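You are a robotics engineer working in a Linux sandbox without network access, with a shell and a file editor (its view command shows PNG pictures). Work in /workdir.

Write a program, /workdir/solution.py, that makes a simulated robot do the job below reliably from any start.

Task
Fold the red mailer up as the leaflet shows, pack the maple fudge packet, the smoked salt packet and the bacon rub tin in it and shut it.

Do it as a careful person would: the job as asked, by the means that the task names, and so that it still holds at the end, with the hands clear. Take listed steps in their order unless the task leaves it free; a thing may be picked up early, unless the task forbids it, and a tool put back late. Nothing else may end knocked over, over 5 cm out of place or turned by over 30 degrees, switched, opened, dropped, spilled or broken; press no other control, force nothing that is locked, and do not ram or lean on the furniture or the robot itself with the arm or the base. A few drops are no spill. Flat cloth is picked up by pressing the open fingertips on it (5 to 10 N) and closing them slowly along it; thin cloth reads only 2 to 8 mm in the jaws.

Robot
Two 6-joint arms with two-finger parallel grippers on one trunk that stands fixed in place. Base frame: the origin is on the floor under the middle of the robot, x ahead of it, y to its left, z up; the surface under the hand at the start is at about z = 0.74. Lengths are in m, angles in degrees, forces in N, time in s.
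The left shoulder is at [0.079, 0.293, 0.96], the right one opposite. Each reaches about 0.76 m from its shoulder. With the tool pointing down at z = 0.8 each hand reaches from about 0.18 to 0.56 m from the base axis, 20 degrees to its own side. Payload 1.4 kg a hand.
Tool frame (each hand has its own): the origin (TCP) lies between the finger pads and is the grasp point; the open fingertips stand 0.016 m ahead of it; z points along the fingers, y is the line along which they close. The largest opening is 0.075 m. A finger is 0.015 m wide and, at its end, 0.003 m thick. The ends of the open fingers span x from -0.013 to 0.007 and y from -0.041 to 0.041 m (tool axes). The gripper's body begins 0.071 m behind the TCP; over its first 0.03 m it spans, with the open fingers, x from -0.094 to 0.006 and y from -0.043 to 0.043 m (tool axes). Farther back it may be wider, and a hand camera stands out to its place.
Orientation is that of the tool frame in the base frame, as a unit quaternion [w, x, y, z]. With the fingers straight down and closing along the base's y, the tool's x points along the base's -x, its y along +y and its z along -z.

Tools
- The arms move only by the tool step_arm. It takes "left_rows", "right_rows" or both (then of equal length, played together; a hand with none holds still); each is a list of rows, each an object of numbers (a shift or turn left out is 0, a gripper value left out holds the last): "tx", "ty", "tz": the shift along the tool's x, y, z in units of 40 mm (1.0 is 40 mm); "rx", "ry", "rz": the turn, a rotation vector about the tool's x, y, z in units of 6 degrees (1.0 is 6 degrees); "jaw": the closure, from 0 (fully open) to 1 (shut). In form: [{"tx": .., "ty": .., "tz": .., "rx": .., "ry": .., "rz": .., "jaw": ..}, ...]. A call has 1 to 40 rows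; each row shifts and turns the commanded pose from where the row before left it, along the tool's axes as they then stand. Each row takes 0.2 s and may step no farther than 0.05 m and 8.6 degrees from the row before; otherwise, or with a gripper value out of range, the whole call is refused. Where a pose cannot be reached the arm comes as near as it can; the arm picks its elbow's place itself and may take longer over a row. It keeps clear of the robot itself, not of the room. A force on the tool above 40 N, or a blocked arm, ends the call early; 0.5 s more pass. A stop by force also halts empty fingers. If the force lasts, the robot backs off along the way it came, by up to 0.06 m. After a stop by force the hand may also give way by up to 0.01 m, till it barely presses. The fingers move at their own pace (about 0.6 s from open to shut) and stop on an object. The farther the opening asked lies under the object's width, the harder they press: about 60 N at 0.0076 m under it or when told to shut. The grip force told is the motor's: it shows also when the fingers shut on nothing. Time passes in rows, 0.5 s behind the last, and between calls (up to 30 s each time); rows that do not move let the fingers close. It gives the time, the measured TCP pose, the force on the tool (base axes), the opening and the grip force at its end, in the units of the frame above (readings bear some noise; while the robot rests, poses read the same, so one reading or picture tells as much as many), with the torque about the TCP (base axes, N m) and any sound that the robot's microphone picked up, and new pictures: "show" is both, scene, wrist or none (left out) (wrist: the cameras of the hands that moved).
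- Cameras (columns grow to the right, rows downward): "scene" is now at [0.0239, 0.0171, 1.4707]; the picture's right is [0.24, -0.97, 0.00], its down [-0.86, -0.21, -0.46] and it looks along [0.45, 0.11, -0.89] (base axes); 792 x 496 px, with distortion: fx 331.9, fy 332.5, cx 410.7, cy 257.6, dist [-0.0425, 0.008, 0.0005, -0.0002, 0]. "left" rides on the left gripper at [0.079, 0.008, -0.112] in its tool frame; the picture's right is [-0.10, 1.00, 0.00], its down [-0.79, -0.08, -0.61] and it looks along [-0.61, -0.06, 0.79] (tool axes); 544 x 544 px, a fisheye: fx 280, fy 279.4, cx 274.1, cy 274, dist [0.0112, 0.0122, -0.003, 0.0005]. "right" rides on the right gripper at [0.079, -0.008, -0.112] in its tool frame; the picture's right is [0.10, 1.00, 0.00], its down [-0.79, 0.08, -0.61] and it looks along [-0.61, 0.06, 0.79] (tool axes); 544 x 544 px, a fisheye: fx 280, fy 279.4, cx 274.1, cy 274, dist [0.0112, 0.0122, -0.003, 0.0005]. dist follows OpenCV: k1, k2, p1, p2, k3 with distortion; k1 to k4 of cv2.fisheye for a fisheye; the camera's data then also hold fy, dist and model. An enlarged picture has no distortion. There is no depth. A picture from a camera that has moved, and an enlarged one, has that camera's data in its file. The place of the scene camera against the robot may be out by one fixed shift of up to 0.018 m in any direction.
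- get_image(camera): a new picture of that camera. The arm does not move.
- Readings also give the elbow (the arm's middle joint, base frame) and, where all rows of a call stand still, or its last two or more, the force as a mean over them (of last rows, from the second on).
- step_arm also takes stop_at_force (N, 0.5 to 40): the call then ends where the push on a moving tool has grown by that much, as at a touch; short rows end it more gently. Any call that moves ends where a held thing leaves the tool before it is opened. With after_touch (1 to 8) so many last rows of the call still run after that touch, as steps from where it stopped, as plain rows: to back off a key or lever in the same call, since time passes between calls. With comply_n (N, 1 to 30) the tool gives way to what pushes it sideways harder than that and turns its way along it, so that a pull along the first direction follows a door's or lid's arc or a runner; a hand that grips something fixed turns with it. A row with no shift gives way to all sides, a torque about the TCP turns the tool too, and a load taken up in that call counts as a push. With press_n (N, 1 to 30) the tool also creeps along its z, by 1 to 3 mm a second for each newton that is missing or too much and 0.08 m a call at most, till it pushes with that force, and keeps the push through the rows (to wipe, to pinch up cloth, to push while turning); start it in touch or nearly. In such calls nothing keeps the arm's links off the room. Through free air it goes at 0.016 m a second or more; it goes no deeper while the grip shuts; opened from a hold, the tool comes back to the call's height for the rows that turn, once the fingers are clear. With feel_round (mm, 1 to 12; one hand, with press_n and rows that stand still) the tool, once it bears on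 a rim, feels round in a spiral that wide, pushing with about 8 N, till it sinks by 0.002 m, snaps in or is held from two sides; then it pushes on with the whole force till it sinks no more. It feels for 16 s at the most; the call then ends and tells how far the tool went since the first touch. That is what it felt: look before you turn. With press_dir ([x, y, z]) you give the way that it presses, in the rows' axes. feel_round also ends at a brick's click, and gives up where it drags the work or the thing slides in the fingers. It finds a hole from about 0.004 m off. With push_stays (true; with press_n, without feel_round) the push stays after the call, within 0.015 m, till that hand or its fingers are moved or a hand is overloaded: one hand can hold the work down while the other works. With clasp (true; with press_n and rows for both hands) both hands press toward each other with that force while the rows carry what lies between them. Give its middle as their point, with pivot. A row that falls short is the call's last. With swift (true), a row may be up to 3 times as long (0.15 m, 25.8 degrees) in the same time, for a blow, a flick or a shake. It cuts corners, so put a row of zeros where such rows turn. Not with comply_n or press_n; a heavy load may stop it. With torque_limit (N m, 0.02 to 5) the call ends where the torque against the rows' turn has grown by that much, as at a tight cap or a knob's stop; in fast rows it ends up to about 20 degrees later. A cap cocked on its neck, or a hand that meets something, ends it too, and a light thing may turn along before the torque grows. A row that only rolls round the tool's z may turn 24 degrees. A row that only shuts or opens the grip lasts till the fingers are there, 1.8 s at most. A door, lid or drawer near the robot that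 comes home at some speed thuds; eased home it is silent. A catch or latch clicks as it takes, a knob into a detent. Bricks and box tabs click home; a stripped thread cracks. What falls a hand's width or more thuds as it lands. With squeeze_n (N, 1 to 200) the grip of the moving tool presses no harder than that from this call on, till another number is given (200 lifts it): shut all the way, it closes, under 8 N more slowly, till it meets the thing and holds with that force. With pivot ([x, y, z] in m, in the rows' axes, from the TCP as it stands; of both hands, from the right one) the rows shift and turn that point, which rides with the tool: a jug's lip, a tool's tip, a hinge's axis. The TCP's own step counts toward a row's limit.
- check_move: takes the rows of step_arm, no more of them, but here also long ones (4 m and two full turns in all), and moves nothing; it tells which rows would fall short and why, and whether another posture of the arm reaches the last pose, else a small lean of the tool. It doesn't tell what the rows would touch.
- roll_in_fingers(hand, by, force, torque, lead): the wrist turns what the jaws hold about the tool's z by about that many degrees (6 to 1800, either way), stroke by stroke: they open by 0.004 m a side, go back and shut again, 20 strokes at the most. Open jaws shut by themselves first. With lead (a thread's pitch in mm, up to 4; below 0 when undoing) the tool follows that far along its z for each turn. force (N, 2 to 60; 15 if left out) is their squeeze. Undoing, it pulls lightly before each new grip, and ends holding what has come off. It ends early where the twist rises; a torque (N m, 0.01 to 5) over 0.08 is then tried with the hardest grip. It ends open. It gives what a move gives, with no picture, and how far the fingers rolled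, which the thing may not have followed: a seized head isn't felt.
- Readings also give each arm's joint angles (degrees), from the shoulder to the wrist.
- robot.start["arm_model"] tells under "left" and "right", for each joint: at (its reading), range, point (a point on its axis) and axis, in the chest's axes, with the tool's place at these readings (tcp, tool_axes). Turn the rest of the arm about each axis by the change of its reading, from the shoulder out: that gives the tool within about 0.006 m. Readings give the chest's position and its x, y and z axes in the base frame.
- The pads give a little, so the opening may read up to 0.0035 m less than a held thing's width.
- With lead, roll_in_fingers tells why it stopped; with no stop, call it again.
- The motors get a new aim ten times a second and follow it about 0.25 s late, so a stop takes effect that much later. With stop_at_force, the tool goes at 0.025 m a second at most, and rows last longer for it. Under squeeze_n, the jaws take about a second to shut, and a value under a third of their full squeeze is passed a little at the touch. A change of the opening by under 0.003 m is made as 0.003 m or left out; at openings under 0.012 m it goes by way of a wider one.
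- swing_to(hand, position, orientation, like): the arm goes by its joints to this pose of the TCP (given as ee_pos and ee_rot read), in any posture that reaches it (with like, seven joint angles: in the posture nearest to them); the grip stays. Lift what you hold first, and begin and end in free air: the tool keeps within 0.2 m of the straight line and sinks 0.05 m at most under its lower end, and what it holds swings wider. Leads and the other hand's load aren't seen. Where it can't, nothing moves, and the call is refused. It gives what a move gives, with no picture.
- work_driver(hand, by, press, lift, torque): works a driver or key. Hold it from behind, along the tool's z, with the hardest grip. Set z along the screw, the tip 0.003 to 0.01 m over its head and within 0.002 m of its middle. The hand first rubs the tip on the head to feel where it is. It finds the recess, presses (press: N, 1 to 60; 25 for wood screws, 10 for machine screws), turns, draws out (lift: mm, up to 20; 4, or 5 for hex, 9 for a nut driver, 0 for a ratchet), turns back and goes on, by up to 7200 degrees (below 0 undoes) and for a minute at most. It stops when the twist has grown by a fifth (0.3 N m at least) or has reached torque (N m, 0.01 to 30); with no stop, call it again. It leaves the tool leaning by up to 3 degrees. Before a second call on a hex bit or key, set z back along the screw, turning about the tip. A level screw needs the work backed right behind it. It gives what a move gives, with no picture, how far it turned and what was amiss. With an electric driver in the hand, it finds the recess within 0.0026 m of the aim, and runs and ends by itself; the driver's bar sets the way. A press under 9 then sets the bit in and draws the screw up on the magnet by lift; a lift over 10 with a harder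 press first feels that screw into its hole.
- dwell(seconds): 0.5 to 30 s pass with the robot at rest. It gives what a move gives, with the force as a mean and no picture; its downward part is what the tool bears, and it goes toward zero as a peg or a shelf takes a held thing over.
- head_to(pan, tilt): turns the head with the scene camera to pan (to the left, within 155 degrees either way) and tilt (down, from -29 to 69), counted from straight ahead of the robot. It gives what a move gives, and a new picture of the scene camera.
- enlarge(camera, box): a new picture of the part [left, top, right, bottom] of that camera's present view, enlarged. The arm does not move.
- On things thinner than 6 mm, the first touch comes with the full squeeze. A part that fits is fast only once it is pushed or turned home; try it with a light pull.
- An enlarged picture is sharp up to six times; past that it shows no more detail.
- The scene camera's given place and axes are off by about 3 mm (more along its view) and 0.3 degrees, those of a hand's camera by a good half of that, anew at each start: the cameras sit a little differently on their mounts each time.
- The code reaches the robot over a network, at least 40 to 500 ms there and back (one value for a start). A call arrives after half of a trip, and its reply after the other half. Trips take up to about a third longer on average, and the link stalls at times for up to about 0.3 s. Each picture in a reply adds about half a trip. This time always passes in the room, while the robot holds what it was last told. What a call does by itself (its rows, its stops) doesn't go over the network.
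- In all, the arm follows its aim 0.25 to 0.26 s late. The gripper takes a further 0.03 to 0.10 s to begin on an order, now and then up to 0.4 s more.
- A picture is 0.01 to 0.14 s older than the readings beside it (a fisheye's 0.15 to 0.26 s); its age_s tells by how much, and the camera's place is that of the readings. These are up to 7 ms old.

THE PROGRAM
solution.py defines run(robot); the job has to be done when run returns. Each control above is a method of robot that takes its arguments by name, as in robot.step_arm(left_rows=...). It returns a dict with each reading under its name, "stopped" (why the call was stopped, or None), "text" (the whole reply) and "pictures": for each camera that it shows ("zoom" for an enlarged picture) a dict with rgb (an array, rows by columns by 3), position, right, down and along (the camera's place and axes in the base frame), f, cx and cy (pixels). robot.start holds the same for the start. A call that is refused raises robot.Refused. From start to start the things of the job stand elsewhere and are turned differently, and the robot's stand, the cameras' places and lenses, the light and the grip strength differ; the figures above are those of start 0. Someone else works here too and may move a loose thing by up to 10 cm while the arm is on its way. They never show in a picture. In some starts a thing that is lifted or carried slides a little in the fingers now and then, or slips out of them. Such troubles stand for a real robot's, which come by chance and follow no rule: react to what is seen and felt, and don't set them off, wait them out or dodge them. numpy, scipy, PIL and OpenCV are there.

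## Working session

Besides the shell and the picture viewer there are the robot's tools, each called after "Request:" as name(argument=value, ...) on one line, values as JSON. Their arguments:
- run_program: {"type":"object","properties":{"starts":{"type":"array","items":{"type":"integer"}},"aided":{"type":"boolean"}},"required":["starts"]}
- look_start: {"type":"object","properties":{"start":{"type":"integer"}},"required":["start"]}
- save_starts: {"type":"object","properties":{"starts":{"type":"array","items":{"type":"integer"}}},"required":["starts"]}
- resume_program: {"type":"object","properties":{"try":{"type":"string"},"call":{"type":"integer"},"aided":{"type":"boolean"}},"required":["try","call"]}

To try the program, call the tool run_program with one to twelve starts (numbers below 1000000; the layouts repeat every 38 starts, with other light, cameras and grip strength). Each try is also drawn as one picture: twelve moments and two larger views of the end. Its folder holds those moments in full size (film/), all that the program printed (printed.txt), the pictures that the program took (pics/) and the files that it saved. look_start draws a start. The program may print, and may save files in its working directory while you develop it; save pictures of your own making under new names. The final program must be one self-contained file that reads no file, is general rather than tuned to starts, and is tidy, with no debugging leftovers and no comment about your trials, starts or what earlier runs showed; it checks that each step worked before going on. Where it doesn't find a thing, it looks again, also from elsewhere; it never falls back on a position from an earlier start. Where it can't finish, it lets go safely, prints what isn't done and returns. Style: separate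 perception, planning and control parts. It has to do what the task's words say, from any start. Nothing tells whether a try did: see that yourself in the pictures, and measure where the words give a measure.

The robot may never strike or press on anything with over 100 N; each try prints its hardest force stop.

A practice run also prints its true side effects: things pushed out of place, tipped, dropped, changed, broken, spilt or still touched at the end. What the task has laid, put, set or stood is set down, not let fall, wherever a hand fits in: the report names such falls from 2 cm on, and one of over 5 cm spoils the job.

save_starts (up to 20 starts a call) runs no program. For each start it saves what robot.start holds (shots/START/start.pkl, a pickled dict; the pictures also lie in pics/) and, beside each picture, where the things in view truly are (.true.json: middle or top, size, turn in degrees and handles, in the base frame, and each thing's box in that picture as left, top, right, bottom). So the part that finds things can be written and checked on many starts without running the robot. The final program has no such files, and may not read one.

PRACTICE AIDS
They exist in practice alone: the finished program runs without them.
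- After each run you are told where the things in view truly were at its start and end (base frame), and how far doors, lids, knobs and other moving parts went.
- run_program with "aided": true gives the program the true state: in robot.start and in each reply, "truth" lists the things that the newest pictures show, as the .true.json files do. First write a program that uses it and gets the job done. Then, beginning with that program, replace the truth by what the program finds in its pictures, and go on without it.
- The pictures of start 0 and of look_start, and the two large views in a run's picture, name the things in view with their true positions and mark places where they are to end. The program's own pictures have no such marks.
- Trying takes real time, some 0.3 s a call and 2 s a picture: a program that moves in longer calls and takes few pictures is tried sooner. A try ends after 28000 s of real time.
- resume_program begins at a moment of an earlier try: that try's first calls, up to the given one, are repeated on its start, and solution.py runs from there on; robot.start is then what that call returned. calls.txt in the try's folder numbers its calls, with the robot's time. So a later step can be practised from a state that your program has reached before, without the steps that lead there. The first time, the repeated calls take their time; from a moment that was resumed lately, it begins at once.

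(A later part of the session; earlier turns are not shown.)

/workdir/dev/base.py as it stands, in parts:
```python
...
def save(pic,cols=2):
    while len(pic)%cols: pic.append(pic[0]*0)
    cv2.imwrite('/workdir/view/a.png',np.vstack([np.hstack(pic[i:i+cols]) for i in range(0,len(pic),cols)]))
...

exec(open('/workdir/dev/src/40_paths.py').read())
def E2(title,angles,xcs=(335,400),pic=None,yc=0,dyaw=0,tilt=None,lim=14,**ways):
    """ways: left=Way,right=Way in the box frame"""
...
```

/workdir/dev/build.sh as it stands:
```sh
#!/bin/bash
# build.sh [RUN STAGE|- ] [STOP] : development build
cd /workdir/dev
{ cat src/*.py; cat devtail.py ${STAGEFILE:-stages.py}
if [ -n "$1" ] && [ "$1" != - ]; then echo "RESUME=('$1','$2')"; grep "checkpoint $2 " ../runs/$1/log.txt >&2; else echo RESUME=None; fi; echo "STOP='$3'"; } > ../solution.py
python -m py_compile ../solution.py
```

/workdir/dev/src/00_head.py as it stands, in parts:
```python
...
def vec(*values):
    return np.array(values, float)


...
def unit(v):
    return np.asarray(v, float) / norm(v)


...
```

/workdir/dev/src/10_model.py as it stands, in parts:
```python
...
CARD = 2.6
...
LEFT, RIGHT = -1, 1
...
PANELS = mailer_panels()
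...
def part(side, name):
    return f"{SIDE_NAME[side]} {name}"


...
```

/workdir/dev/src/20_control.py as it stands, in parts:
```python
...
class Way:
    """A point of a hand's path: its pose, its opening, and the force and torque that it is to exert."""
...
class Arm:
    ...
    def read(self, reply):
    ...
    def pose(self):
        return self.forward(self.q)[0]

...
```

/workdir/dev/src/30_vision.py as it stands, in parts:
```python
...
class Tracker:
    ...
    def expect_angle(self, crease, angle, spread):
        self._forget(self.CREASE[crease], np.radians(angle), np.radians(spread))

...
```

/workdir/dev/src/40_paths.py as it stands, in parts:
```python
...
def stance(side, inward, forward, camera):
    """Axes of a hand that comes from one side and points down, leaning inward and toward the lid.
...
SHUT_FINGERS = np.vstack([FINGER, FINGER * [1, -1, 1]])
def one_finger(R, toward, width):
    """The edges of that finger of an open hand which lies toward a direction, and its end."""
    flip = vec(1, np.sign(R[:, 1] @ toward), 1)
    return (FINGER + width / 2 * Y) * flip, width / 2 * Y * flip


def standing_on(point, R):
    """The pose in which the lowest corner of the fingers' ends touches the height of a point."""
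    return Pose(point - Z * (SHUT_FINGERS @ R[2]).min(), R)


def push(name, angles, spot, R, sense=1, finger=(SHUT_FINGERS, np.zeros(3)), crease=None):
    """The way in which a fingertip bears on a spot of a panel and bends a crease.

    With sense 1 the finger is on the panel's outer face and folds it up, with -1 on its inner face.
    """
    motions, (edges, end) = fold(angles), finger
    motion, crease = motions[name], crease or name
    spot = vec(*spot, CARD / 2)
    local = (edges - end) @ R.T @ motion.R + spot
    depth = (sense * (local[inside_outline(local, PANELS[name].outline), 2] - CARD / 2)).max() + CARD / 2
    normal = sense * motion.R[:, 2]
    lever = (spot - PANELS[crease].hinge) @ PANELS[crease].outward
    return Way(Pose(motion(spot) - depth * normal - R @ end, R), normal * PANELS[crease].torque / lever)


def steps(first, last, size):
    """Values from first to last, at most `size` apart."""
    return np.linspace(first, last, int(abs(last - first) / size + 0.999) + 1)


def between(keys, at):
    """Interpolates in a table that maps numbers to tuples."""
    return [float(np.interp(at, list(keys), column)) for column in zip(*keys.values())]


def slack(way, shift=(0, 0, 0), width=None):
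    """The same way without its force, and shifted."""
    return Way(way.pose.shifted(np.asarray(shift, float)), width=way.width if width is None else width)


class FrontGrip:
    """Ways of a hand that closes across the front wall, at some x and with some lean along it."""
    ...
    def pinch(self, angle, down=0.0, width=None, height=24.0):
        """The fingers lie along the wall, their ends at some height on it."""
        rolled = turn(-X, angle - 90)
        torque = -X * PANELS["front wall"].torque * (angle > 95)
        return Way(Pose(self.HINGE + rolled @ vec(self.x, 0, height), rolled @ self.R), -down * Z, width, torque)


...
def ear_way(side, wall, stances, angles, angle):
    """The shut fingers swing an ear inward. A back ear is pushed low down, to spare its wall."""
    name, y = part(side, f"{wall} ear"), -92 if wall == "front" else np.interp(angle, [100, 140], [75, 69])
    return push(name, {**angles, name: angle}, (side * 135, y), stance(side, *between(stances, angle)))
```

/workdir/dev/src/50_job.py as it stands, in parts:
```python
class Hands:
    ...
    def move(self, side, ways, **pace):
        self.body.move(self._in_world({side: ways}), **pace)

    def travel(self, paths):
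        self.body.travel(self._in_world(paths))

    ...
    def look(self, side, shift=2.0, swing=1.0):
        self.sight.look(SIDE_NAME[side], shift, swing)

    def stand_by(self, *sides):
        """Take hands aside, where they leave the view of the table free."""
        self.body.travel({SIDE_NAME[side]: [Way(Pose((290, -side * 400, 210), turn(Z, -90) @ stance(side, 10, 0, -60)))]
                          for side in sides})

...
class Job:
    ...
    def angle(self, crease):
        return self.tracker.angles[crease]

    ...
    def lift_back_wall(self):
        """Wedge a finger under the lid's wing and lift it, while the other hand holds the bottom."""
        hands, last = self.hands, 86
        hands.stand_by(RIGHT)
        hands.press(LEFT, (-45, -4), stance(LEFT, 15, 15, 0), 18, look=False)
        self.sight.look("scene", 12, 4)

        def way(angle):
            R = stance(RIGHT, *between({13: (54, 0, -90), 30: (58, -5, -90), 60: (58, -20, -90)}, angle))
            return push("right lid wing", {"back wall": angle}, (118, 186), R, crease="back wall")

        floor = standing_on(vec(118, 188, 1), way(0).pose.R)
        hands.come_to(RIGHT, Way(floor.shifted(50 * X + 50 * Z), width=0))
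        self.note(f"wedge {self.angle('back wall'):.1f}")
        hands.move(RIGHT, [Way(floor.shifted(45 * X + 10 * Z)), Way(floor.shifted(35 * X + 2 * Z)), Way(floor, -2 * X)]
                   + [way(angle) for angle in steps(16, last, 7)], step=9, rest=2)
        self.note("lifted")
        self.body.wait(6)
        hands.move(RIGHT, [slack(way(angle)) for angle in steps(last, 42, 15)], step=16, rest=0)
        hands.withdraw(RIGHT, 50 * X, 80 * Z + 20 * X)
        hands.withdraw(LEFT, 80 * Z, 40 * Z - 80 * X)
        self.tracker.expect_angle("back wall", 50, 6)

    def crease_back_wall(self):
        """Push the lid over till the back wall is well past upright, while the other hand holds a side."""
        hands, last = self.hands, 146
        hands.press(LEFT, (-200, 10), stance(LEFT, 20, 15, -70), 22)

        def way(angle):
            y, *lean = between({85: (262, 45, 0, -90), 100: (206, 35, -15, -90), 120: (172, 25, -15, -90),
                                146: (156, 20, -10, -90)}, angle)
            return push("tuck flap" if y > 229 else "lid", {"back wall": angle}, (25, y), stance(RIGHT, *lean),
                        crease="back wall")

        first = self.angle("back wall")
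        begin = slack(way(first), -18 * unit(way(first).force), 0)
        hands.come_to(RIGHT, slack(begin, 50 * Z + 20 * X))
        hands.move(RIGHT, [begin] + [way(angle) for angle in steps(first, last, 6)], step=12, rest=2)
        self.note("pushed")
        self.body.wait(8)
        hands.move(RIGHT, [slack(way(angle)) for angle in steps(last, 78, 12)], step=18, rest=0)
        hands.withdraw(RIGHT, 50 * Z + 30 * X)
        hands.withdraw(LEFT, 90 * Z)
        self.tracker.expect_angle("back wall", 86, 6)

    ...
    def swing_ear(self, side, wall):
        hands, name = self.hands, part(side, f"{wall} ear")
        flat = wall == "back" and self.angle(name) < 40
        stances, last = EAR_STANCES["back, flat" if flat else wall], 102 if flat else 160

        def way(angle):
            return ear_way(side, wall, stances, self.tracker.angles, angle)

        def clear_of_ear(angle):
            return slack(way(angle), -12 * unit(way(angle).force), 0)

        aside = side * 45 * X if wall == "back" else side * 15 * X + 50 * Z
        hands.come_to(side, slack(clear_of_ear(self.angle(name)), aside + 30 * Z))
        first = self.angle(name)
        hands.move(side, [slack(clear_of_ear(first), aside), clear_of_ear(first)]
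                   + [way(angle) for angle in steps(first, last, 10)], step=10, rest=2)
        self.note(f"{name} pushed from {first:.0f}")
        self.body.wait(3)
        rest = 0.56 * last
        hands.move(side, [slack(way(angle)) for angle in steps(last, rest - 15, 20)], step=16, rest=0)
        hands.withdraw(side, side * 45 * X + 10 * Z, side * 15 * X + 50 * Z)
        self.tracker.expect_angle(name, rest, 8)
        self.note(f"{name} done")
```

Request:
resume_program(try="033_start17", call=87, aided=true)

```text
start 17: the program ran to its end; ended at 346 s after 63 calls; force stops 0; side effects: gift box front is still touched; picture: runs/034_start17/film.png
truly, at the start (base frame, m): red mailer middle [0.456, 0.002, 0.741], turned -93.0 degrees; maple fudge packet middle [0.568, 0.217, 0.749], turned 133.0 degrees; red mailer inside top [0.46, 0.002, 0.743], turned -93.0 degrees; smoked salt packet middle [0.448, 0.338, 0.749], turned -59.0 degrees; bacon rub tin middle [0.681, -0.278, 0.749], turned 152.0 degrees; red mailer right front ear middle [0.364, -0.114, 0.741], turned to -0.0 degrees (shut 90.0, open 0.0); red mailer left front ear middle [0.375, 0.126, 0.741], turned to -0.0 degrees (shut 90.0, open 0.0); red mailer left inner wall middle [0.465, 0.201, 0.741], turned to 0.0 degrees (shut 90.0, open 0.0); red mailer left wall top middle [0.464, 0.167, 0.741], turned to 0.0 degrees (shut 90.0, open 0.0); red mailer front wall middle [0.369, 0.006, 0.741], turned to 0.0 degrees (shut 90.0, open 0.0); red mailer right outer wall middle [0.45, -0.128, 0.741], turned to -0.0 degrees (shut 90.0, open 0.0); red mailer right wall top middle [0.449, -0.163, 0.741], turned to 0.0 degrees (shut 90.0, open 0.0); red mailer left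 outer wall middle [0.462, 0.132, 0.741], turned to -0.0 degrees (shut 90.0, open 0.0); red mailer right inner wall middle [0.447, -0.197, 0.741], turned to 0.0 degrees (shut 90.0, open 0.0); red mailer right back ear middle [0.537, -0.122, 0.741], turned to 0.0 degrees (shut 90.0, open 0.0); red mailer left back ear middle [0.548, 0.118, 0.741], turned to 0.0 degrees (shut 90.0, open 0.0)
truly, at the end (base frame, m): red mailer middle [0.394, 0.0, 0.741], turned -92.0 degrees; maple fudge packet middle [0.571, 0.218, 0.749], turned 130.0 degrees; red mailer inside top [0.398, 0.0, 0.743], turned -92.0 degrees; smoked salt packet middle [0.448, 0.338, 0.749], turned -59.0 degrees; bacon rub tin middle [0.681, -0.278, 0.749], turned 152.0 degrees; red mailer right front ear middle [0.358, -0.09, 0.773], turned to 99.6 degrees (shut 90.0, open 0.0); red mailer front wall middle [0.336, 0.001, 0.773], turned to 87.9 degrees (shut 90.0, open 0.0); red mailer right outer wall middle [0.39, -0.13, 0.742], turned to 0.2 degrees (shut 90.0, open 0.0); red mailer right back ear middle [0.434, -0.093, 0.778], turned to 97.8 degrees (shut 90.0, open 0.0); red mailer right wall top middle [0.389, -0.165, 0.742], turned to -0.0 degrees (shut 90.0, open 0.0); red mailer back wall middle [0.46, -0.002, 0.771], turned to 71.2 degrees (shut 90.0, open 0.0); red mailer left front ear middle [0.364, 0.092, 0.773], turned to 98.8 degrees (shut 90.0, open 0.0); red mailer right inner wall middle [0.388, -0.199, 0.742], turned to -0.0 degrees (shut 90.0, open 0.0); red mailer right lid wing middle [0.475, -0.113, 0.856], turned to 8.1 degrees (shut 90.0, open 0.0); red mailer lid middle [0.481, -0.003, 0.855], turned to 7.6 degrees (shut 90.0, open 0.0); red mailer left back ear middle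 [0.439, 0.09, 0.778], turned to 97.4 degrees (shut 90.0, open 0.0)
truly, parts that move: red mailer right front ear turns from 90 (shut) to 0 (open) degrees: -0 at the start, -5.1 to 172 on the way, 99.6 at the end; red mailer left front ear turns from 90 (shut) to 0 (open) degrees: -0 at the start, -5.1 to 170.3 on the way, 98.8 at the end; red mailer left inner wall turns from 90 (shut) to 0 (open) degrees: 0 at the start, 0 to 0.6 on the way, 0.5 at the end; red mailer left wall top turns from 90 (shut) to 0 (open) degrees: 0 at the start, -0.6 to 0 on the way, -0.5 at the end; red mailer front wall turns from 90 (shut) to 0 (open) degrees: 0 at the start, 0 to 90.3 on the way, 87.9 at the end; red mailer right outer wall turns from 90 (shut) to 0 (open) degrees: -0 at the start, -0 to 0.2 on the way, 0.2 at the end; red mailer right wall top turns from 90 (shut) to 0 (open) degrees: 0 at the start, 0 to 0 on the way, -0 at the end; red mailer left outer wall turns from 90 (shut) to 0 (open) degrees: -0 at the start, -0 to 0.1 on the way, 0.1 at the end
```

```bash
cd /workdir; cat $(ls -d runs/* | tail -1)/log.txt | tail -40
```

```text
[91 226s] right back ear pushed from 0: fw=88 bw=79 l=8? lfe=-5 rfe=-5 rbe=105 rlw=8 | true [396, -1, 742] -92.0 0 est [411.  -1.] -91.3  lerr[-0. -2. -3.] rerr[-2. -3. -3.]
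[95 233s] right back ear done: fw=88 bw=79 l=8? lfe=-5 rfe=-5? rbe=59 rlw=8 | true [396, -1, 742] -92.0 0 est [411.  -1.] -91.3  lerr[-1. -2. -3.]
[99 245s] right back ear pushed from 56: fw=88 bw=70 l=8 lfe=-5 rfe=-5 rbe=169 rlw=8 | true [396, -1, 742] -92.0 0 est [412.   1.] -91.1  lerr[-1. -2. -3.] rerr[-5. 12. 10.]
[103 253s] right back ear done: fw=88 bw=70 l=8? lfe=-5 rfe=-5 rbe=98 rlw=8 | true [396, -1, 741] -92.0 0 est [412.   1.] -91.1  lerr[-1. -2. -3.] rerr[-1.  6.  6.]
   fit 105 right 0.63
[107 262s] right front ear pushed from -4: fw=88 bw=70 l=8? lfe=-5 rfe=172 rbe=98 rlw=8? | true [397, 0, 742] -91.0 0 est [413.  -1.] -91.3  lerr[-1. -2. -3.] rerr[ 3. -5. -4.]
[111 269s] right front ear done: fw=88 bw=70 l=8? lfe=-5 rfe=100 rbe=98 rlw=8 | true [397, 0, 741] -92.0 0 est [413.  -1.] -91.3  lerr[-1. -2. -3.] rerr[-1.  3.  1.]
[117 280s] EST fw=84 bw=74 l=3 lfe=-5 rfe=101 rbe=98 rlw=8: fw=86? bw=70? l=8? lfe=-5 rfe=100? rbe=98? rlw=8 | true [397, 0, 741] -92.0 0 est [411.  -1.] -91.3  lerr[-2. -2. -0.]
=== checkpoint s_ears_r call 117
   fit 119 right 0.64
[126 299s] left back ear pushed from -0: fw=88 bw=76 l=8? lfe=-5 lbe=111 rfe=100 rbe=98 rlw=8? | true [393, 1, 741] -91.0 0 est [407.   3.] -89.2  lerr[ 3. -2. -2.] rerr[-1. -1. -3.]
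[130 306s] left back ear done: fw=88 bw=76 l=8? lfe=-5? lbe=63 rfe=100 rbe=98 rlw=8? | true [393, 1, 741] -91.0 0 est [407.   3.] -89.2  lerr[1. 3. 0.] rerr[-1. -1. -2.]
[134 318s] left back ear pushed from 54: fw=88 bw=71 l=8 lfe=-5 lbe=168 rfe=100 rbe=98 rlw=8? | true [393, 1, 741] -91.0 0 est [408.   3.] -89.2  lerr[3. 8. 7.] rerr[-0. -1. -3.]
[138 326s] left back ear done: fw=88 bw=71? l=8? lfe=-5 lbe=98 rfe=100 rbe=98 rlw=8? | true [393, 1, 741] -91.0 0 est [408.   3.] -89.2  lerr[4. 8. 6.] rerr[-0. -1. -3.]
   fit 140 left 0.61
[142 335s] left front ear pushed from -3: fw=88 bw=71 l=8? lfe=170 lbe=97 rfe=100 rbe=98 rlw=8? | true [394, 0, 741] -92.0 0 est [407.   4.] -88.6  lerr[ 5. -5. -0.] rerr[ 0. -1. -3.]
[146 343s] left front ear done: fw=88 bw=71? l=8? lfe=99 lbe=97 rfe=100 rbe=98 rlw=8? | true [394, 0, 741] -92.0 0 est [407.   4.] -88.6  lerr[5. 6. 2.] rerr[ 0. -1. -3.]
[149 346s] EST fw=87 bw=71 l=8 lfe=100 lbe=97 rfe=100 rbe=98 rlw=6: fw=88 bw=71 l=8 lfe=99 lbe=97 rfe=100 rbe=98 rlw=8 | true [394, 0, 741] -92.0 0 est [405.   2.] -91.3  rerr[ 0. -1. -3.]
=== checkpoint s_ears_l call 149
[150 346s] end: fw=88 bw=71 l=8 lfe=99 lbe=97 rfe=100 rbe=98 rlw=8 | true [394, 0, 741] -92.0 0 est [405.   2.] -91.3  rerr[ 0. -1. -3.]
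```

```bash
cd /workdir/dev
python - <<'E'
s=open('src/40_paths.py').read()
s=s.replace("finger=(SHUT_FINGERS, np.zeros(3)), crease=None):","finger=(SHUT_FINGERS, np.zeros(3)), crease=None, effort=1.0):")
s=s.replace("normal * PANELS[crease].torque / lever)","normal * effort * PANELS[crease].torque / lever)")
s=s.replace("stance(side, *between(stances, angle)))","stance(side, *between(stances, angle)), effort=0.65)")
open('src/40_paths.py','w').write(s)
s=open('src/50_job.py').read()
s=s.replace("hands, last = self.hands, 146\n","hands, last = self.hands, 156\n")
s=s.replace('''120: (172, 25, -15, -90),
                                146: (156, 20, -10, -90)}, angle)
            return push("tuck flap" if y > 229 else "lid", {"back wall": angle}, (25, y), stance(RIGHT, *lean),
                        crease="back wall")''','''118: (172, 25, -15, -90),
                                130: (135, 20, -12, -90), 140: (108, 20, -10, -90)}, angle)
            name = "tuck flap" if y > 229 else "lid" if y > 119 else "back wall"
            return push(name, {"back wall": angle}, (25, y), stance(RIGHT, *lean), crease="back wall")''')
s=s.replace("[way(angle) for angle in steps(first, last, 6)], step=12, rest=2)","[way(angle) for angle in steps(first, last, 4)], step=12, rest=2)")
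s=s.replace('''self.tracker.expect_angle("back wall", 50, 6)''','''self.tracker.expect_angle("back wall", 42, 8)
        self.tracker.expect_angle("right lid wing", 10, 6)
        hands.stand_by(RIGHT)
        self.sight.look("scene")''')
s=s.replace('''        self.tracker.expect_angle("back wall", 86, 6)''','''        self.tracker.expect_angle("back wall", 86, 8)
        self.tracker.expect_angle("front wall", 84, 8)
        self.tracker.expect_angle("lid", 3, 6)
        for side in (LEFT, RIGHT):
            self.tracker.expect_angle(part(side, "back ear"), -6, 6)''')
s=s.replace('''        self.tracker.expect_angle(name, rest, 8)
''','''        self.tracker.expect_angle(name, rest, 8)
        self.tracker.expect_angle("back wall", self.angle("back wall"), 4)
''')
open('src/50_job.py','w').write(s)
E
./build.sh 031_start17 s_start s_ears_l
```

```text
=== checkpoint s_start call 50
```

Request:
resume_program(try="031_start17", call=50, aided=true)

```text
start 17: the program ran to its end; ended at 175 s after 24 calls; force stops 0; side effects: gift box left inner is still touched; picture: runs/035_start17/film.png
truly, at the start (base frame, m): red mailer middle [0.456, 0.002, 0.741], turned -93.0 degrees; maple fudge packet middle [0.568, 0.217, 0.749], turned 133.0 degrees; red mailer inside top [0.46, 0.002, 0.743], turned -93.0 degrees; smoked salt packet middle [0.448, 0.338, 0.749], turned -59.0 degrees; bacon rub tin middle [0.681, -0.278, 0.749], turned 152.0 degrees; red mailer right front ear middle [0.364, -0.114, 0.741], turned to -0.0 degrees (shut 90.0, open 0.0); red mailer left front ear middle [0.375, 0.126, 0.741], turned to -0.0 degrees (shut 90.0, open 0.0); red mailer left inner wall middle [0.465, 0.201, 0.741], turned to 0.0 degrees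 (shut 90.0, open 0.0); red mailer left wall top middle [0.464, 0.167, 0.741], turned to 0.0 degrees (shut 90.0, open 0.0); red mailer front wall middle [0.369, 0.006, 0.741], turned to 0.0 degrees (shut 90.0, open 0.0); red mailer right outer wall middle [0.45, -0.128, 0.741], turned to -0.0 degrees (shut 90.0, open 0.0); red mailer right wall top middle [0.449, -0.163, 0.741], turned to 0.0 degrees (shut 90.0, open 0.0); red mailer left outer wall middle [0.462, 0.132, 0.741], turned to -0.0 degrees (shut 90.0, open 0.0); red mailer right inner wall middle [0.447, -0.197, 0.741], turned to 0.0 degrees (shut 90.0, open 0.0); red mailer right back ear middle [0.537, -0.122, 0.741], turned to 0.0 degrees (shut 90.0, open 0.0); red mailer left back ear middle [0.548, 0.118, 0.741], turned to 0.0 degrees (shut 90.0, open 0.0)
truly, at the end (base frame, m): red mailer middle [0.37, 0.0, 0.742], turned -108.0 degrees; maple fudge packet middle [0.571, 0.219, 0.749], turned 130.0 degrees; red mailer inside top [0.374, -0.001, 0.743], turned -108.0 degrees; smoked salt packet middle [0.448, 0.338, 0.749], turned -59.0 degrees; bacon rub tin middle [0.681, -0.278, 0.749], turned 152.0 degrees; red mailer left inner wall middle [0.432, 0.19, 0.741], turned to 0.3 degrees (shut 90.0, open 0.0); red mailer left wall top middle [0.421, 0.157, 0.741], turned to -0.2 degrees (shut 90.0, open 0.0); red mailer left outer wall middle [0.411, 0.124, 0.741], turned to -0.0 degrees (shut 90.0, open 0.0); red mailer left front ear middle [0.349, 0.133, 0.771], turned to -5.1 degrees (shut 90.0, open 0.0); red mailer left back ear middle [0.483, 0.09, 0.761], turned to 1.2 degrees (shut 90.0, open 0.0); red mailer tuck flap middle [0.568, -0.064, 0.873], turned to 0.0 degrees (shut 90.0,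 open 0.0); red mailer left lid wing middle [0.543, 0.06, 0.819], turned to 1.0 degrees (shut 90.0, open 0.0); red mailer right lid wing middle [0.472, -0.148, 0.822], turned to 10.9 degrees (shut 90.0, open 0.0); red mailer lid middle [0.509, -0.045, 0.819], turned to 0.8 degrees (shut 90.0, open 0.0); red mailer front wall middle [0.314, 0.019, 0.773], turned to 85.2 degrees (shut 90.0, open 0.0); red mailer back wall middle [0.447, -0.025, 0.762], turned to 40.4 degrees (shut 90.0, open 0.0)
truly, parts that move: red mailer right front ear turns from 90 (shut) to 0 (open) degrees: -0 at the start, -5.2 to -0 on the way, -5.1 at the end; red mailer left front ear turns from 90 (shut) to 0 (open) degrees: -0 at the start, -5.2 to -0 on the way, -5.1 at the end; red mailer left inner wall turns from 90 (shut) to 0 (open) degrees: 0 at the start, 0 to 0.3 on the way, 0.3 at the end; red mailer left wall top turns from 90 (shut) to 0 (open) degrees: 0 at the start, -0.2 to 0 on the way, -0.2 at the end; red mailer front wall turns from 90 (shut) to 0 (open) degrees: 0 at the start, 0 to 85.5 on the way, 85.2 at the end; red mailer right outer wall turns from 90 (shut) to 0 (open) degrees: -0 at the start, -0 to 0.1 on the way, 0.1 at the end; red mailer right wall top turns from 90 (shut) to 0 (open) degrees: 0 at the start, 0 to 0 on the way, -0 at the end; red mailer left outer wall turns from 90 (shut) to 0 (open) degrees: -0 at the start, -0 to 0.7 on the way, -0 at the end
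```

```bash
cd /workdir; cat $(ls -d runs/* | tail -1)/log.txt | tail -40
```

```text
[58 134s] wedge 10.9: fw=85 bw=11 lfe=-5 rfe=-5? | true [368, 0, 741] -109.0 0 est [386.  -2.] -108.8  lerr[ -3. -12.  -3.] rerr[2. 1. 2.]
[61 144s] lifted: fw=85 bw=79 l=6 lfe=-5 rfe=-5? rlw=24 | true [370, 0, 741] -108.0 0 est [386.  -2.] -108.8  lerr[ -4. -11.  -3.] rerr[ 2. -3. -6.]
[68 162s] lift done: fw=85 bw=40 lfe=-5 rfe=-5 rlw=11? | true [370, 0, 742] -108.0 0 est [387.  -1.] -108.1  lerr[-3.  2.  1.]
=== checkpoint s_lift call 68
   fit 71 left 0.67
   MISS right 7 [ 609. -115.  141.] [ 5. 81.  6. 76. 48. 34.]
Traceback (most recent call last):
  File "solution.py", line 1355, in run
    f(J); checkpoint(J, f.__name__)
    ~^^^
  File "solution.py", line 1365, in s_back
    J.crease_back_wall(); J.hands.stand_by(LEFT,RIGHT); J.sight.look('scene'); J.note(f"done {J.angle('front wall'):.0f} {J.angle('back wall'):.0f}")
    ~~~~~~~~~~~~~~~~~~^^
  File "solution.py", line 1238, in crease_back_wall
    hands.come_to(RIGHT, slack(begin, 50 * Z + 20 * X))
    ~~~~~~~~~~~~~^^^^^^^^^^^^^^^^^^^^^^^^^^^^^^^^^^^^^^
  File "solution.py", line 1073, in come_to
    self.travel({side: [way]})
    ~~~~~~~~~~~^^^^^^^^^^^^^^^
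  File "solution.py", line 1057, in travel
    self.body.travel(self._in_world(paths))
    ~~~~~~~~~~~~~~~~^^^^^^^^^^^^^^^^^^^^^^^
  File "solution.py", line 470, in travel
    self._play({hand: self.arms[hand].rows_by_joints(ways, step, swing) for hand, ways in paths.items()}, rest)
    ~~~~~~~~~~^^^^^^^^^^^^^^^^^^^^^^^^^^^^^^^^^^^^^^^^^^^^^^^^^^^^^^^^^^^^^^^^^^^^^^^^^^^^^^^^^^^^^^^^^^^^^^^^^
  File "solution.py", line 492, in _play
    raise Blocked(f"the {hand} hand fell short")
<run_path>.Blocked: the right hand fell short
[74 175s] end: fw=85 bw=40 lfe=-5 rfe=-5? rlw=11 | true [370, 0, 742] -108.0 0 est [383.   0.] -106.8  lerr[-1. -8. -5.]
```

```bash
cd /workdir/dev; cat > k8.py <<'E'
exec(open('/workdir/dev/base.py').read())
hold=Way(standing_on(vec(-200,10,CARD),stance(LEFT,20,15,-70)),-22*Z,0)
def way(angle):
    x,y,*lean = between({70:(64,250,55,0,-90),86: (45,245, 45, -10, -90), 100: (25,206, 35, -15, -90), 118: (25,172, 25, -15, -90),130: (25,135, 20, -12, -90), 140: (25,108, 20, -10, -90)}, angle)
    name = "tuck flap" if y > 229 else "lid" if y > 119 else "back wall"
    return push(name, {"back wall": angle}, (x, y), stance(RIGHT, *lean), crease="back wall")
for a in (30,40,55,70,78,86,93,100,118,130,140,150,156):
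    A={'front wall':85,'back wall':a,'right lid wing':10,'lid':min(0,(150-a)*2)}
    w=way(a);E2(f'{a}',A,(345,410),right=w,left=hold,lim=14,dyaw=-22)
    if a<50: E2('  begin',A,(345,410),right=slack(w,-14*unit(w.force)+45*X),left=hold,lim=14,dyaw=-22)
E
OMP_NUM_THREADS=1 python k8.py | sed 's/l:table=[0-9]*//g; s/l:l[iw][wt]=[0-9]*//g'
```

```text
30:  [345] r30 l30 r:tf=0   [410] r19 l30 r:tf=0 
  begin:  [345] r28 l30   [410] r19 l30 
40:  [345] r30 l30 r:tf=0   [410] r22 l30 r:tf=0 
  begin:  [345] r28 l30   [410] r23 l30 
55:  [345] r30 l30 r:tf=0   [410] r29 l30 r:tf=0 
70:  [345] r30 l30 r:tf=-0   [410] r30 l30 r:tf=-0 
78:  [345] r30 l30 r:tf=0   [410] r30 l30 r:tf=0 
86:  [345] r30 l30 r:tf=1   [410] r30 l30 r:tf=1 
93:  [345] r30 l30 r:lid=5 r:tf=3   [410] r30 l30 r:lid=5 r:tf=3 
100:  [345] r30 l30 r:lid=5 r:tf=9   [410] r30 l30 r:lid=5 r:tf=9 
118:  [345] r30 l30 r:lid=8   [410] r30 l30 r:lid=8 
130:  [345] r30 l30 r:lid=10   [410] r30 l30 r:lid=10 
140:  [345] r30 l30 r:bw=11 r:lid=11   [410] r30 l30 r:bw=11 r:lid=11 
150:  [345] r30 l30 r:bw=11 r:lid=12   [410] r30 l30 r:bw=11 r:lid=12 
156:  [345] r30 l30 r:bw=11 r:lid=12   [410] r30 l30 r:bw=11 r:lid=12 
```

```bash
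cd /workdir/dev; python - <<'E'
s=open('src/50_job.py').read()
i=s.index("            y, *lean = between({85:");j=s.index("        hands.move(RIGHT, [begin] +")
s=s[:i]+'''            x, y, *lean = between({70: (64, 250, 55, 0), 86: (45, 245, 45, -10), 100: (25, 206, 35, -15),
                                   118: (25, 172, 25, -15), 130: (25, 135, 20, -12), 140: (25, 108, 20, -10)}, angle)
            name = "tuck flap" if y > 229 else "lid" if y > 119 else "back wall"
            return push(name, {"back wall": angle}, (x, y), stance(RIGHT, *lean, -90), crease="back wall")

        first = self.angle("back wall")
        begin = slack(way(first), -14 * unit(way(first).force), 0)
        hands.travel({RIGHT: [slack(begin, 50 * X + 10 * Z)]})
'''+s[j:]
open('src/50_job.py','w').write(s)
E
./build.sh 035_start17 s_lift s_ears_l
```

```text
=== checkpoint s_lift call 68
```

Request:
resume_program(try="035_start17", call=68, aided=true)

```text
start 17: the program ran to its end; ended at 350 s after 86 calls; force stops 0; side effects: gift box front is still touched; picture: runs/036_start17/film.png
truly, at the start (base frame, m): red mailer middle [0.456, 0.002, 0.741], turned -93.0 degrees; maple fudge packet middle [0.568, 0.217, 0.749], turned 133.0 degrees; red mailer inside top [0.46, 0.002, 0.743], turned -93.0 degrees; smoked salt packet middle [0.448, 0.338, 0.749], turned -59.0 degrees; bacon rub tin middle [0.681, -0.278, 0.749], turned 152.0 degrees; red mailer right front ear middle [0.364, -0.114, 0.741], turned to -0.0 degrees (shut 90.0, open 0.0); red mailer left front ear middle [0.375, 0.126, 0.741], turned to -0.0 degrees (shut 90.0, open 0.0); red mailer left inner wall middle [0.465, 0.201, 0.741], turned to 0.0 degrees (shut 90.0, open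 0.0); red mailer left wall top middle [0.464, 0.167, 0.741], turned to 0.0 degrees (shut 90.0, open 0.0); red mailer front wall middle [0.369, 0.006, 0.741], turned to 0.0 degrees (shut 90.0, open 0.0); red mailer right outer wall middle [0.45, -0.128, 0.741], turned to -0.0 degrees (shut 90.0, open 0.0); red mailer right wall top middle [0.449, -0.163, 0.741], turned to 0.0 degrees (shut 90.0, open 0.0); red mailer left outer wall middle [0.462, 0.132, 0.741], turned to -0.0 degrees (shut 90.0, open 0.0); red mailer right inner wall middle [0.447, -0.197, 0.741], turned to 0.0 degrees (shut 90.0, open 0.0); red mailer right back ear middle [0.537, -0.122, 0.741], turned to 0.0 degrees (shut 90.0, open 0.0); red mailer left back ear middle [0.548, 0.118, 0.741], turned to 0.0 degrees (shut 90.0, open 0.0)
truly, at the end (base frame, m): red mailer middle [0.393, 0.005, 0.741], turned -91.0 degrees; maple fudge packet middle [0.572, 0.213, 0.749], turned 129.0 degrees; red mailer inside top [0.397, 0.005, 0.743], turned -91.0 degrees; smoked salt packet middle [0.448, 0.338, 0.749], turned -59.0 degrees; bacon rub tin middle [0.681, -0.278, 0.749], turned 152.0 degrees; red mailer right front ear middle [0.359, -0.085, 0.773], turned to 100.1 degrees (shut 90.0, open 0.0); red mailer front wall middle [0.335, 0.006, 0.773], turned to 87.4 degrees (shut 90.0, open 0.0); red mailer right outer wall middle [0.391, -0.125, 0.742], turned to 0.2 degrees (shut 90.0, open 0.0); red mailer right back ear middle [0.431, -0.088, 0.776], turned to 94.8 degrees (shut 90.0, open 0.0); red mailer right wall top middle [0.391, -0.16, 0.742], turned to -0.0 degrees (shut 90.0, open 0.0); red mailer back wall middle [0.457, 0.004, 0.772], turned to 77.5 degrees (shut 90.0, open 0.0);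 red mailer left front ear middle [0.362, 0.098, 0.773], turned to 95.2 degrees (shut 90.0, open 0.0); red mailer right inner wall middle [0.39, -0.194, 0.742], turned to -0.1 degrees (shut 90.0, open 0.0); red mailer right lid wing middle [0.465, -0.106, 0.858], turned to 7.3 degrees (shut 90.0, open 0.0); red mailer lid middle [0.47, 0.004, 0.858], turned to 6.0 degrees (shut 90.0, open 0.0); red mailer left back ear middle [0.434, 0.097, 0.776], turned to 95.6 degrees (shut 90.0, open 0.0)
truly, parts that move: red mailer right front ear turns from 90 (shut) to 0 (open) degrees: -0 at the start, -5.2 to 172 on the way, 100.1 at the end; red mailer left front ear turns from 90 (shut) to 0 (open) degrees: -0 at the start, -5.2 to 165.1 on the way, 95.2 at the end; red mailer left inner wall turns from 90 (shut) to 0 (open) degrees: 0 at the start, 0 to 0.6 on the way, 0.5 at the end; red mailer left wall top turns from 90 (shut) to 0 (open) degrees: 0 at the start, -0.6 to 0 on the way, -0.4 at the end; red mailer front wall turns from 90 (shut) to 0 (open) degrees: 0 at the start, 0 to 90.3 on the way, 87.4 at the end; red mailer right outer wall turns from 90 (shut) to 0 (open) degrees: -0 at the start, -0 to 0.3 on the way, 0.2 at the end; red mailer right wall top turns from 90 (shut) to 0 (open) degrees: 0 at the start, 0 to 0 on the way, -0 at the end; red mailer left outer wall turns from 90 (shut) to 0 (open) degrees: -0 at the start, -0.2 to 0.7 on the way, 0 at the end
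```

```bash
cd /workdir; cat $(ls -d runs/* | tail -1)/log.txt | tail -40
```

```text
   fit 71 left 0.66
[76 187s] pushed: fw=81 bw=144 l=15 lfe=-5 lbe=-14 rfe=-5 rbe=-14 | true [370, 0, 741] -108.0 0 est [383.   0.] -106.7  lerr[-0. -9. -6.] rerr[  3. -27.  23.]
[83 208s] done 72 88: fw=68? bw=89? l=7? lfe=-5 lbe=-15? rfe=-5? rbe=-15 rlw=7 | true [370, 0, 742] -108.0 0 est [383.   1.] -107.9  lerr[-0. -2.  3.]
=== checkpoint s_back call 83
[89 219s] carried -1 -50 3: fw=89 bw=86 l=6 lfe=-5 lbe=-15 rfe=-5 rbe=-15? rlw=7? | true [400, 1, 743] -91.0 2 est [410.   0.] -90.0 
[91 221s] held: fw=89 bw=86 l=6 lfe=-5 lbe=-15 rfe=-5 rbe=-15? rlw=7? | true [398, 3, 742] -91.0 0 est [410.   0.] -90.0  lerr[-3. -3. -4.] rerr[-1. -2.  1.]
=== checkpoint s_square call 91
[95 230s] right back ear pushed from -16: fw=89 bw=86 l=6? lfe=-5 lbe=-15? rfe=-5 rbe=99 rlw=7 | true [398, 3, 741] -91.0 0 est [411.   3.] -90.3  lerr[-3. -3. -4.] rerr[ 1. -4. -6.]
[99 237s] right back ear done: fw=89 bw=85 l=6? lfe=-5 lbe=-15 rfe=-5? rbe=56 rlw=7 | true [398, 3, 741] -91.0 0 est [411.   3.] -90.3  lerr[-3. -3. -4.] rerr[ 2.  3. -6.]
[103 249s] right back ear pushed from 56: fw=88 bw=77 l=6 lfe=-5 lbe=-15? rfe=-5 rbe=164 rlw=7 | true [398, 3, 741] -91.0 0 est [412.   5.] -89.8  lerr[-3. -3. -4.] rerr[-2.  6.  6.]
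[107 257s] right back ear done: fw=88 bw=77 l=6? lfe=-5 lbe=-15? rfe=-5 rbe=95 rlw=7 | true [398, 3, 741] -91.0 0 est [412.   5.] -89.8  lerr[-3. -3. -4.] rerr[-1.  8.  4.]
[111 266s] right front ear pushed from -5: fw=88 bw=77 l=6? lfe=-5 lbe=-15 rfe=172 rbe=95 rlw=7 | true [398, 4, 742] -91.0 0 est [410.   5.] -89.9  lerr[-4. -3. -4.] rerr[8. 6. 0.]
[115 273s] right front ear done: fw=88 bw=77 l=6? lfe=-5 lbe=-15 rfe=100 rbe=95? rlw=7 | true [398, 4, 741] -91.0 0 est [410.   5.] -89.9  lerr[-4. -3. -4.] rerr[-2.  3.  3.]
[121 284s] EST fw=67 bw=77 l=6 lfe=-4 lbe=-16 rfe=94 rbe=93 rlw=8: fw=86? bw=77? l=6? lfe=-5 lbe=-15? rfe=100? rbe=95? rlw=7 | true [397, 5, 741] -91.0 0 est [408.   5.] -90.6 
=== checkpoint s_ears_r call 121
[130 303s] left back ear pushed from -15: fw=88 bw=79 l=6? lfe=-5 lbe=106 rfe=100 rbe=95 rlw=7? | true [393, 5, 741] -91.0 0 est [405.   7.] -89.4  lerr[ 1. -1. -5.] rerr[ 0. -2. -3.]
[134 310s] left back ear done: fw=88 bw=79 l=6? lfe=-5? lbe=60 rfe=100 rbe=95 rlw=7? | true [393, 5, 741] -91.0 0 est [405.   7.] -89.4  lerr[-0.  2. -4.] rerr[ 0. -2. -3.]
[138 322s] left back ear pushed from 58: fw=88 bw=78 l=6 lfe=-5 lbe=165 rfe=100 rbe=95 rlw=7? | true [393, 5, 741] -91.0 0 est [406.   6.] -89.5  lerr[1. 4. 4.] rerr[ 1. -2. -3.]
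[142 330s] left back ear done: fw=88 bw=77? l=6? lfe=-5 lbe=96 rfe=100 rbe=95 rlw=7? | true [393, 5, 741] -91.0 0 est [406.   6.] -89.5  lerr[1. 4. 3.] rerr[ 1. -2. -3.]
[146 339s] left front ear pushed from -3: fw=87 bw=78 l=6? lfe=164 lbe=96 rfe=100 rbe=95 rlw=7? | true [393, 5, 741] -91.0 0 est [403.   8.] -89.1  lerr[-0. -6. -0.] rerr[ 1. -1. -3.]
[150 346s] left front ear done: fw=87 bw=78? l=6? lfe=95 lbe=96 rfe=100 rbe=95 rlw=7? | true [393, 5, 741] -91.0 0 est [403.   8.] -89.1  lerr[1. 4. 3.] rerr[ 1. -1. -3.]
[153 349s] EST fw=89 bw=77 l=6 lfe=96 lbe=95 rfe=100 rbe=95 rlw=6: fw=87 bw=78 l=6 lfe=95 lbe=96 rfe=100 rbe=95 rlw=7 | true [393, 5, 741] -91.0 0 est [403.   7.] -90.5  rerr[ 1. -1. -3.]
=== checkpoint s_ears_l call 153
[154 349s] end: fw=87 bw=78 l=6 lfe=95 lbe=96 rfe=100 rbe=95 rlw=7 | true [393, 5, 741] -91.0 0 est [403.   7.] -90.5  rerr[ 1. -1. -3.]
```

```bash
cd /workdir/dev; cat >> src/40_paths.py <<'E'
def outer_wall_way(side, angle):
    """The shut fingers lift a side's three panels by their far end."""
    x, *lean = between({10: (216, 52, 0), 45: (205, 52, 10), 90: (190, 35, 20)}, angle)
    crease = part(side, "outer wall")
    return push(part(side, "inner wall"), {crease: angle}, (side * x, -8), stance(side, *lean, -90), crease=crease)


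def roll_way(side, outer, roll):
    """One finger of the open hand rolls the inner wall over, while the other backs the outer wall."""
    inward, width, reach = between({0: (30, 40, 45), 60: (28, 66, 45), 90: (22, 72, 45), 115: (18, 58, 45),
                                    140: (10, 42, 45), 165: (3, 26, 45), 180: (0, 14, 45)}, roll)
    R = stance(side, inward, 25, -90)
    angles = {part(side, "outer wall"): outer, part(side, "wall top"): roll / 2, part(side, "inner wall"): roll / 2}
    way = push(part(side, "inner wall"), angles, (side * (168 + reach), -8), R, finger=one_finger(R, -side * X, width))
    backing = np.clip((roll - 90) / 30, 0, 1) * way.force[0] * X
    return Way(way.pose, way.force - backing, width)


E
cat > k8.py <<'E'
exec(open('/workdir/dev/base.py').read())
hold=FrontGrip(LEFT,-50,32,LEFT).pinch(86,15,2)
A0={'front wall':86,'back wall':84,'lid':6,'right lid wing':8,**{part(s,w+' ear'):96 for s in (-1,1) for w in('front','back')}}
pic=[]
for a in (8,20,45,70,90):
    E2(f'outer {a}',{**A0,'right outer wall':a},(350,410),pic if a==8 else None,right=outer_wall_way(RIGHT,a),left=hold)
for r in (0,30,60,90,102,115,140,165,180):
    w=roll_way(RIGHT,90,r);y=w.pose.R[:,1]*np.sign(w.pose.R[0,1])*w.width/2;print((w.pose.p-y).round(),(w.pose.p+y).round(),w.force)
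    E2(f'roll {r}',{**A0,'right outer wall':90,'right wall top':r/2,'right inner wall':r/2},(350,410),pic if r in(90,140,180) else None,right=w,left=hold)
save(pic)
E
OMP_NUM_THREADS=1 python k8.py | sed 's/l:fw=-0//g; s/l:lfe=[0-9]*//g'
```

```text
outer 8:  [350] r29 l9 r:table=5 r:riw=-0    [410] r29 l22 r:table=5 r:riw=-0  
outer 20:  [350] r28 l9 r:riw=0    [410] r28 l22 r:riw=0  
outer 45:  [350] r19 l9 r:riw=0    [410] r28 l22 r:riw=0  
outer 70:  [350] r12 l9 r:riw=2    [410] r27 l22 r:riw=2  
outer 90:  [350] r10 l9 r:riw=5    [410] r25 l22 r:riw=5  
[102.  -8. 116.] [138.  -0.  99.] [-4.3  0.   0. ]
roll 0:  [350] r8 l9 r:riw=4    [410] r22 l22 r:riw=4  
[ 78.  -8. 112.] [125.   2.  90.] [-3.7  0.  -2.2]
roll 30:  [350] r10 l9 r:riw=9    [410] r23 l22 r:riw=9  
[58. -8. 96.] [118.   4.  70.] [-2.2  0.  -3.7]
roll 60:  [350] r10 l9 r:riw=12    [410] r23 l22 r:riw=12  
[49. -8. 73.] [116.   2.  51.] [-0.   0.  -4.3]
roll 90:  [350] r11 l9 r:riw=11 r:rlw=9    [410] r24 l22 r:riw=11 r:rlw=9  
[48. -8. 63.] [110.   1.  45.] [ 0.5  0.  -4.2]
roll 102:  [350] r11 l9 r:riw=10 r:rlw=6    [410] r25 l22 r:riw=10 r:rlw=6  
[50. -8. 52.] [106.  -1.  38.] [ 0.3  0.  -3.9]
roll 115:  [350] r12 l9 r:row=10 r:rwt=12 r:riw=9 r:rlw=5    [410] r25 l22 r:row=10 r:rwt=12 r:riw=9 r:rlw=5  
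[61. -8. 34.] [102.  -5.  28.] [ 0.   0.  -2.8]
roll 140:  [350] r14 l9 r:rfe=12 r:row=5 r:rwt=7 r:riw=6 r:rlw=10   arms=19  [410] r27 l22 r:rfe=12 r:row=5 r:rwt=7 r:riw=6 r:rlw=10   arms=29
[78. -8. 22.] [104.  -7.  21.] [ 0.   0.  -1.1]
roll 165:  [350] r14 l9 r:rfe=9 r:rbe=10 r:row=5 r:rwt=6 r:riw=3 r:rlw=14   arms=6  [410] r29 l22 r:rfe=9 r:rbe=10 r:row=5 r:rwt=6 r:riw=3 r:rlw=14   arms=15
[90. -8. 19.] [104.  -8.  19.] [ 0.  0. -0.]
roll 180:  [350] r14 l9 r:rfe=-1 r:rbe=3 r:row=5 r:rwt=0 r:riw=-0   arms=2  [410] r30 l22 r:rfe=-1 r:rbe=3 r:row=5 r:rwt=0 r:riw=-0   arms=13
```

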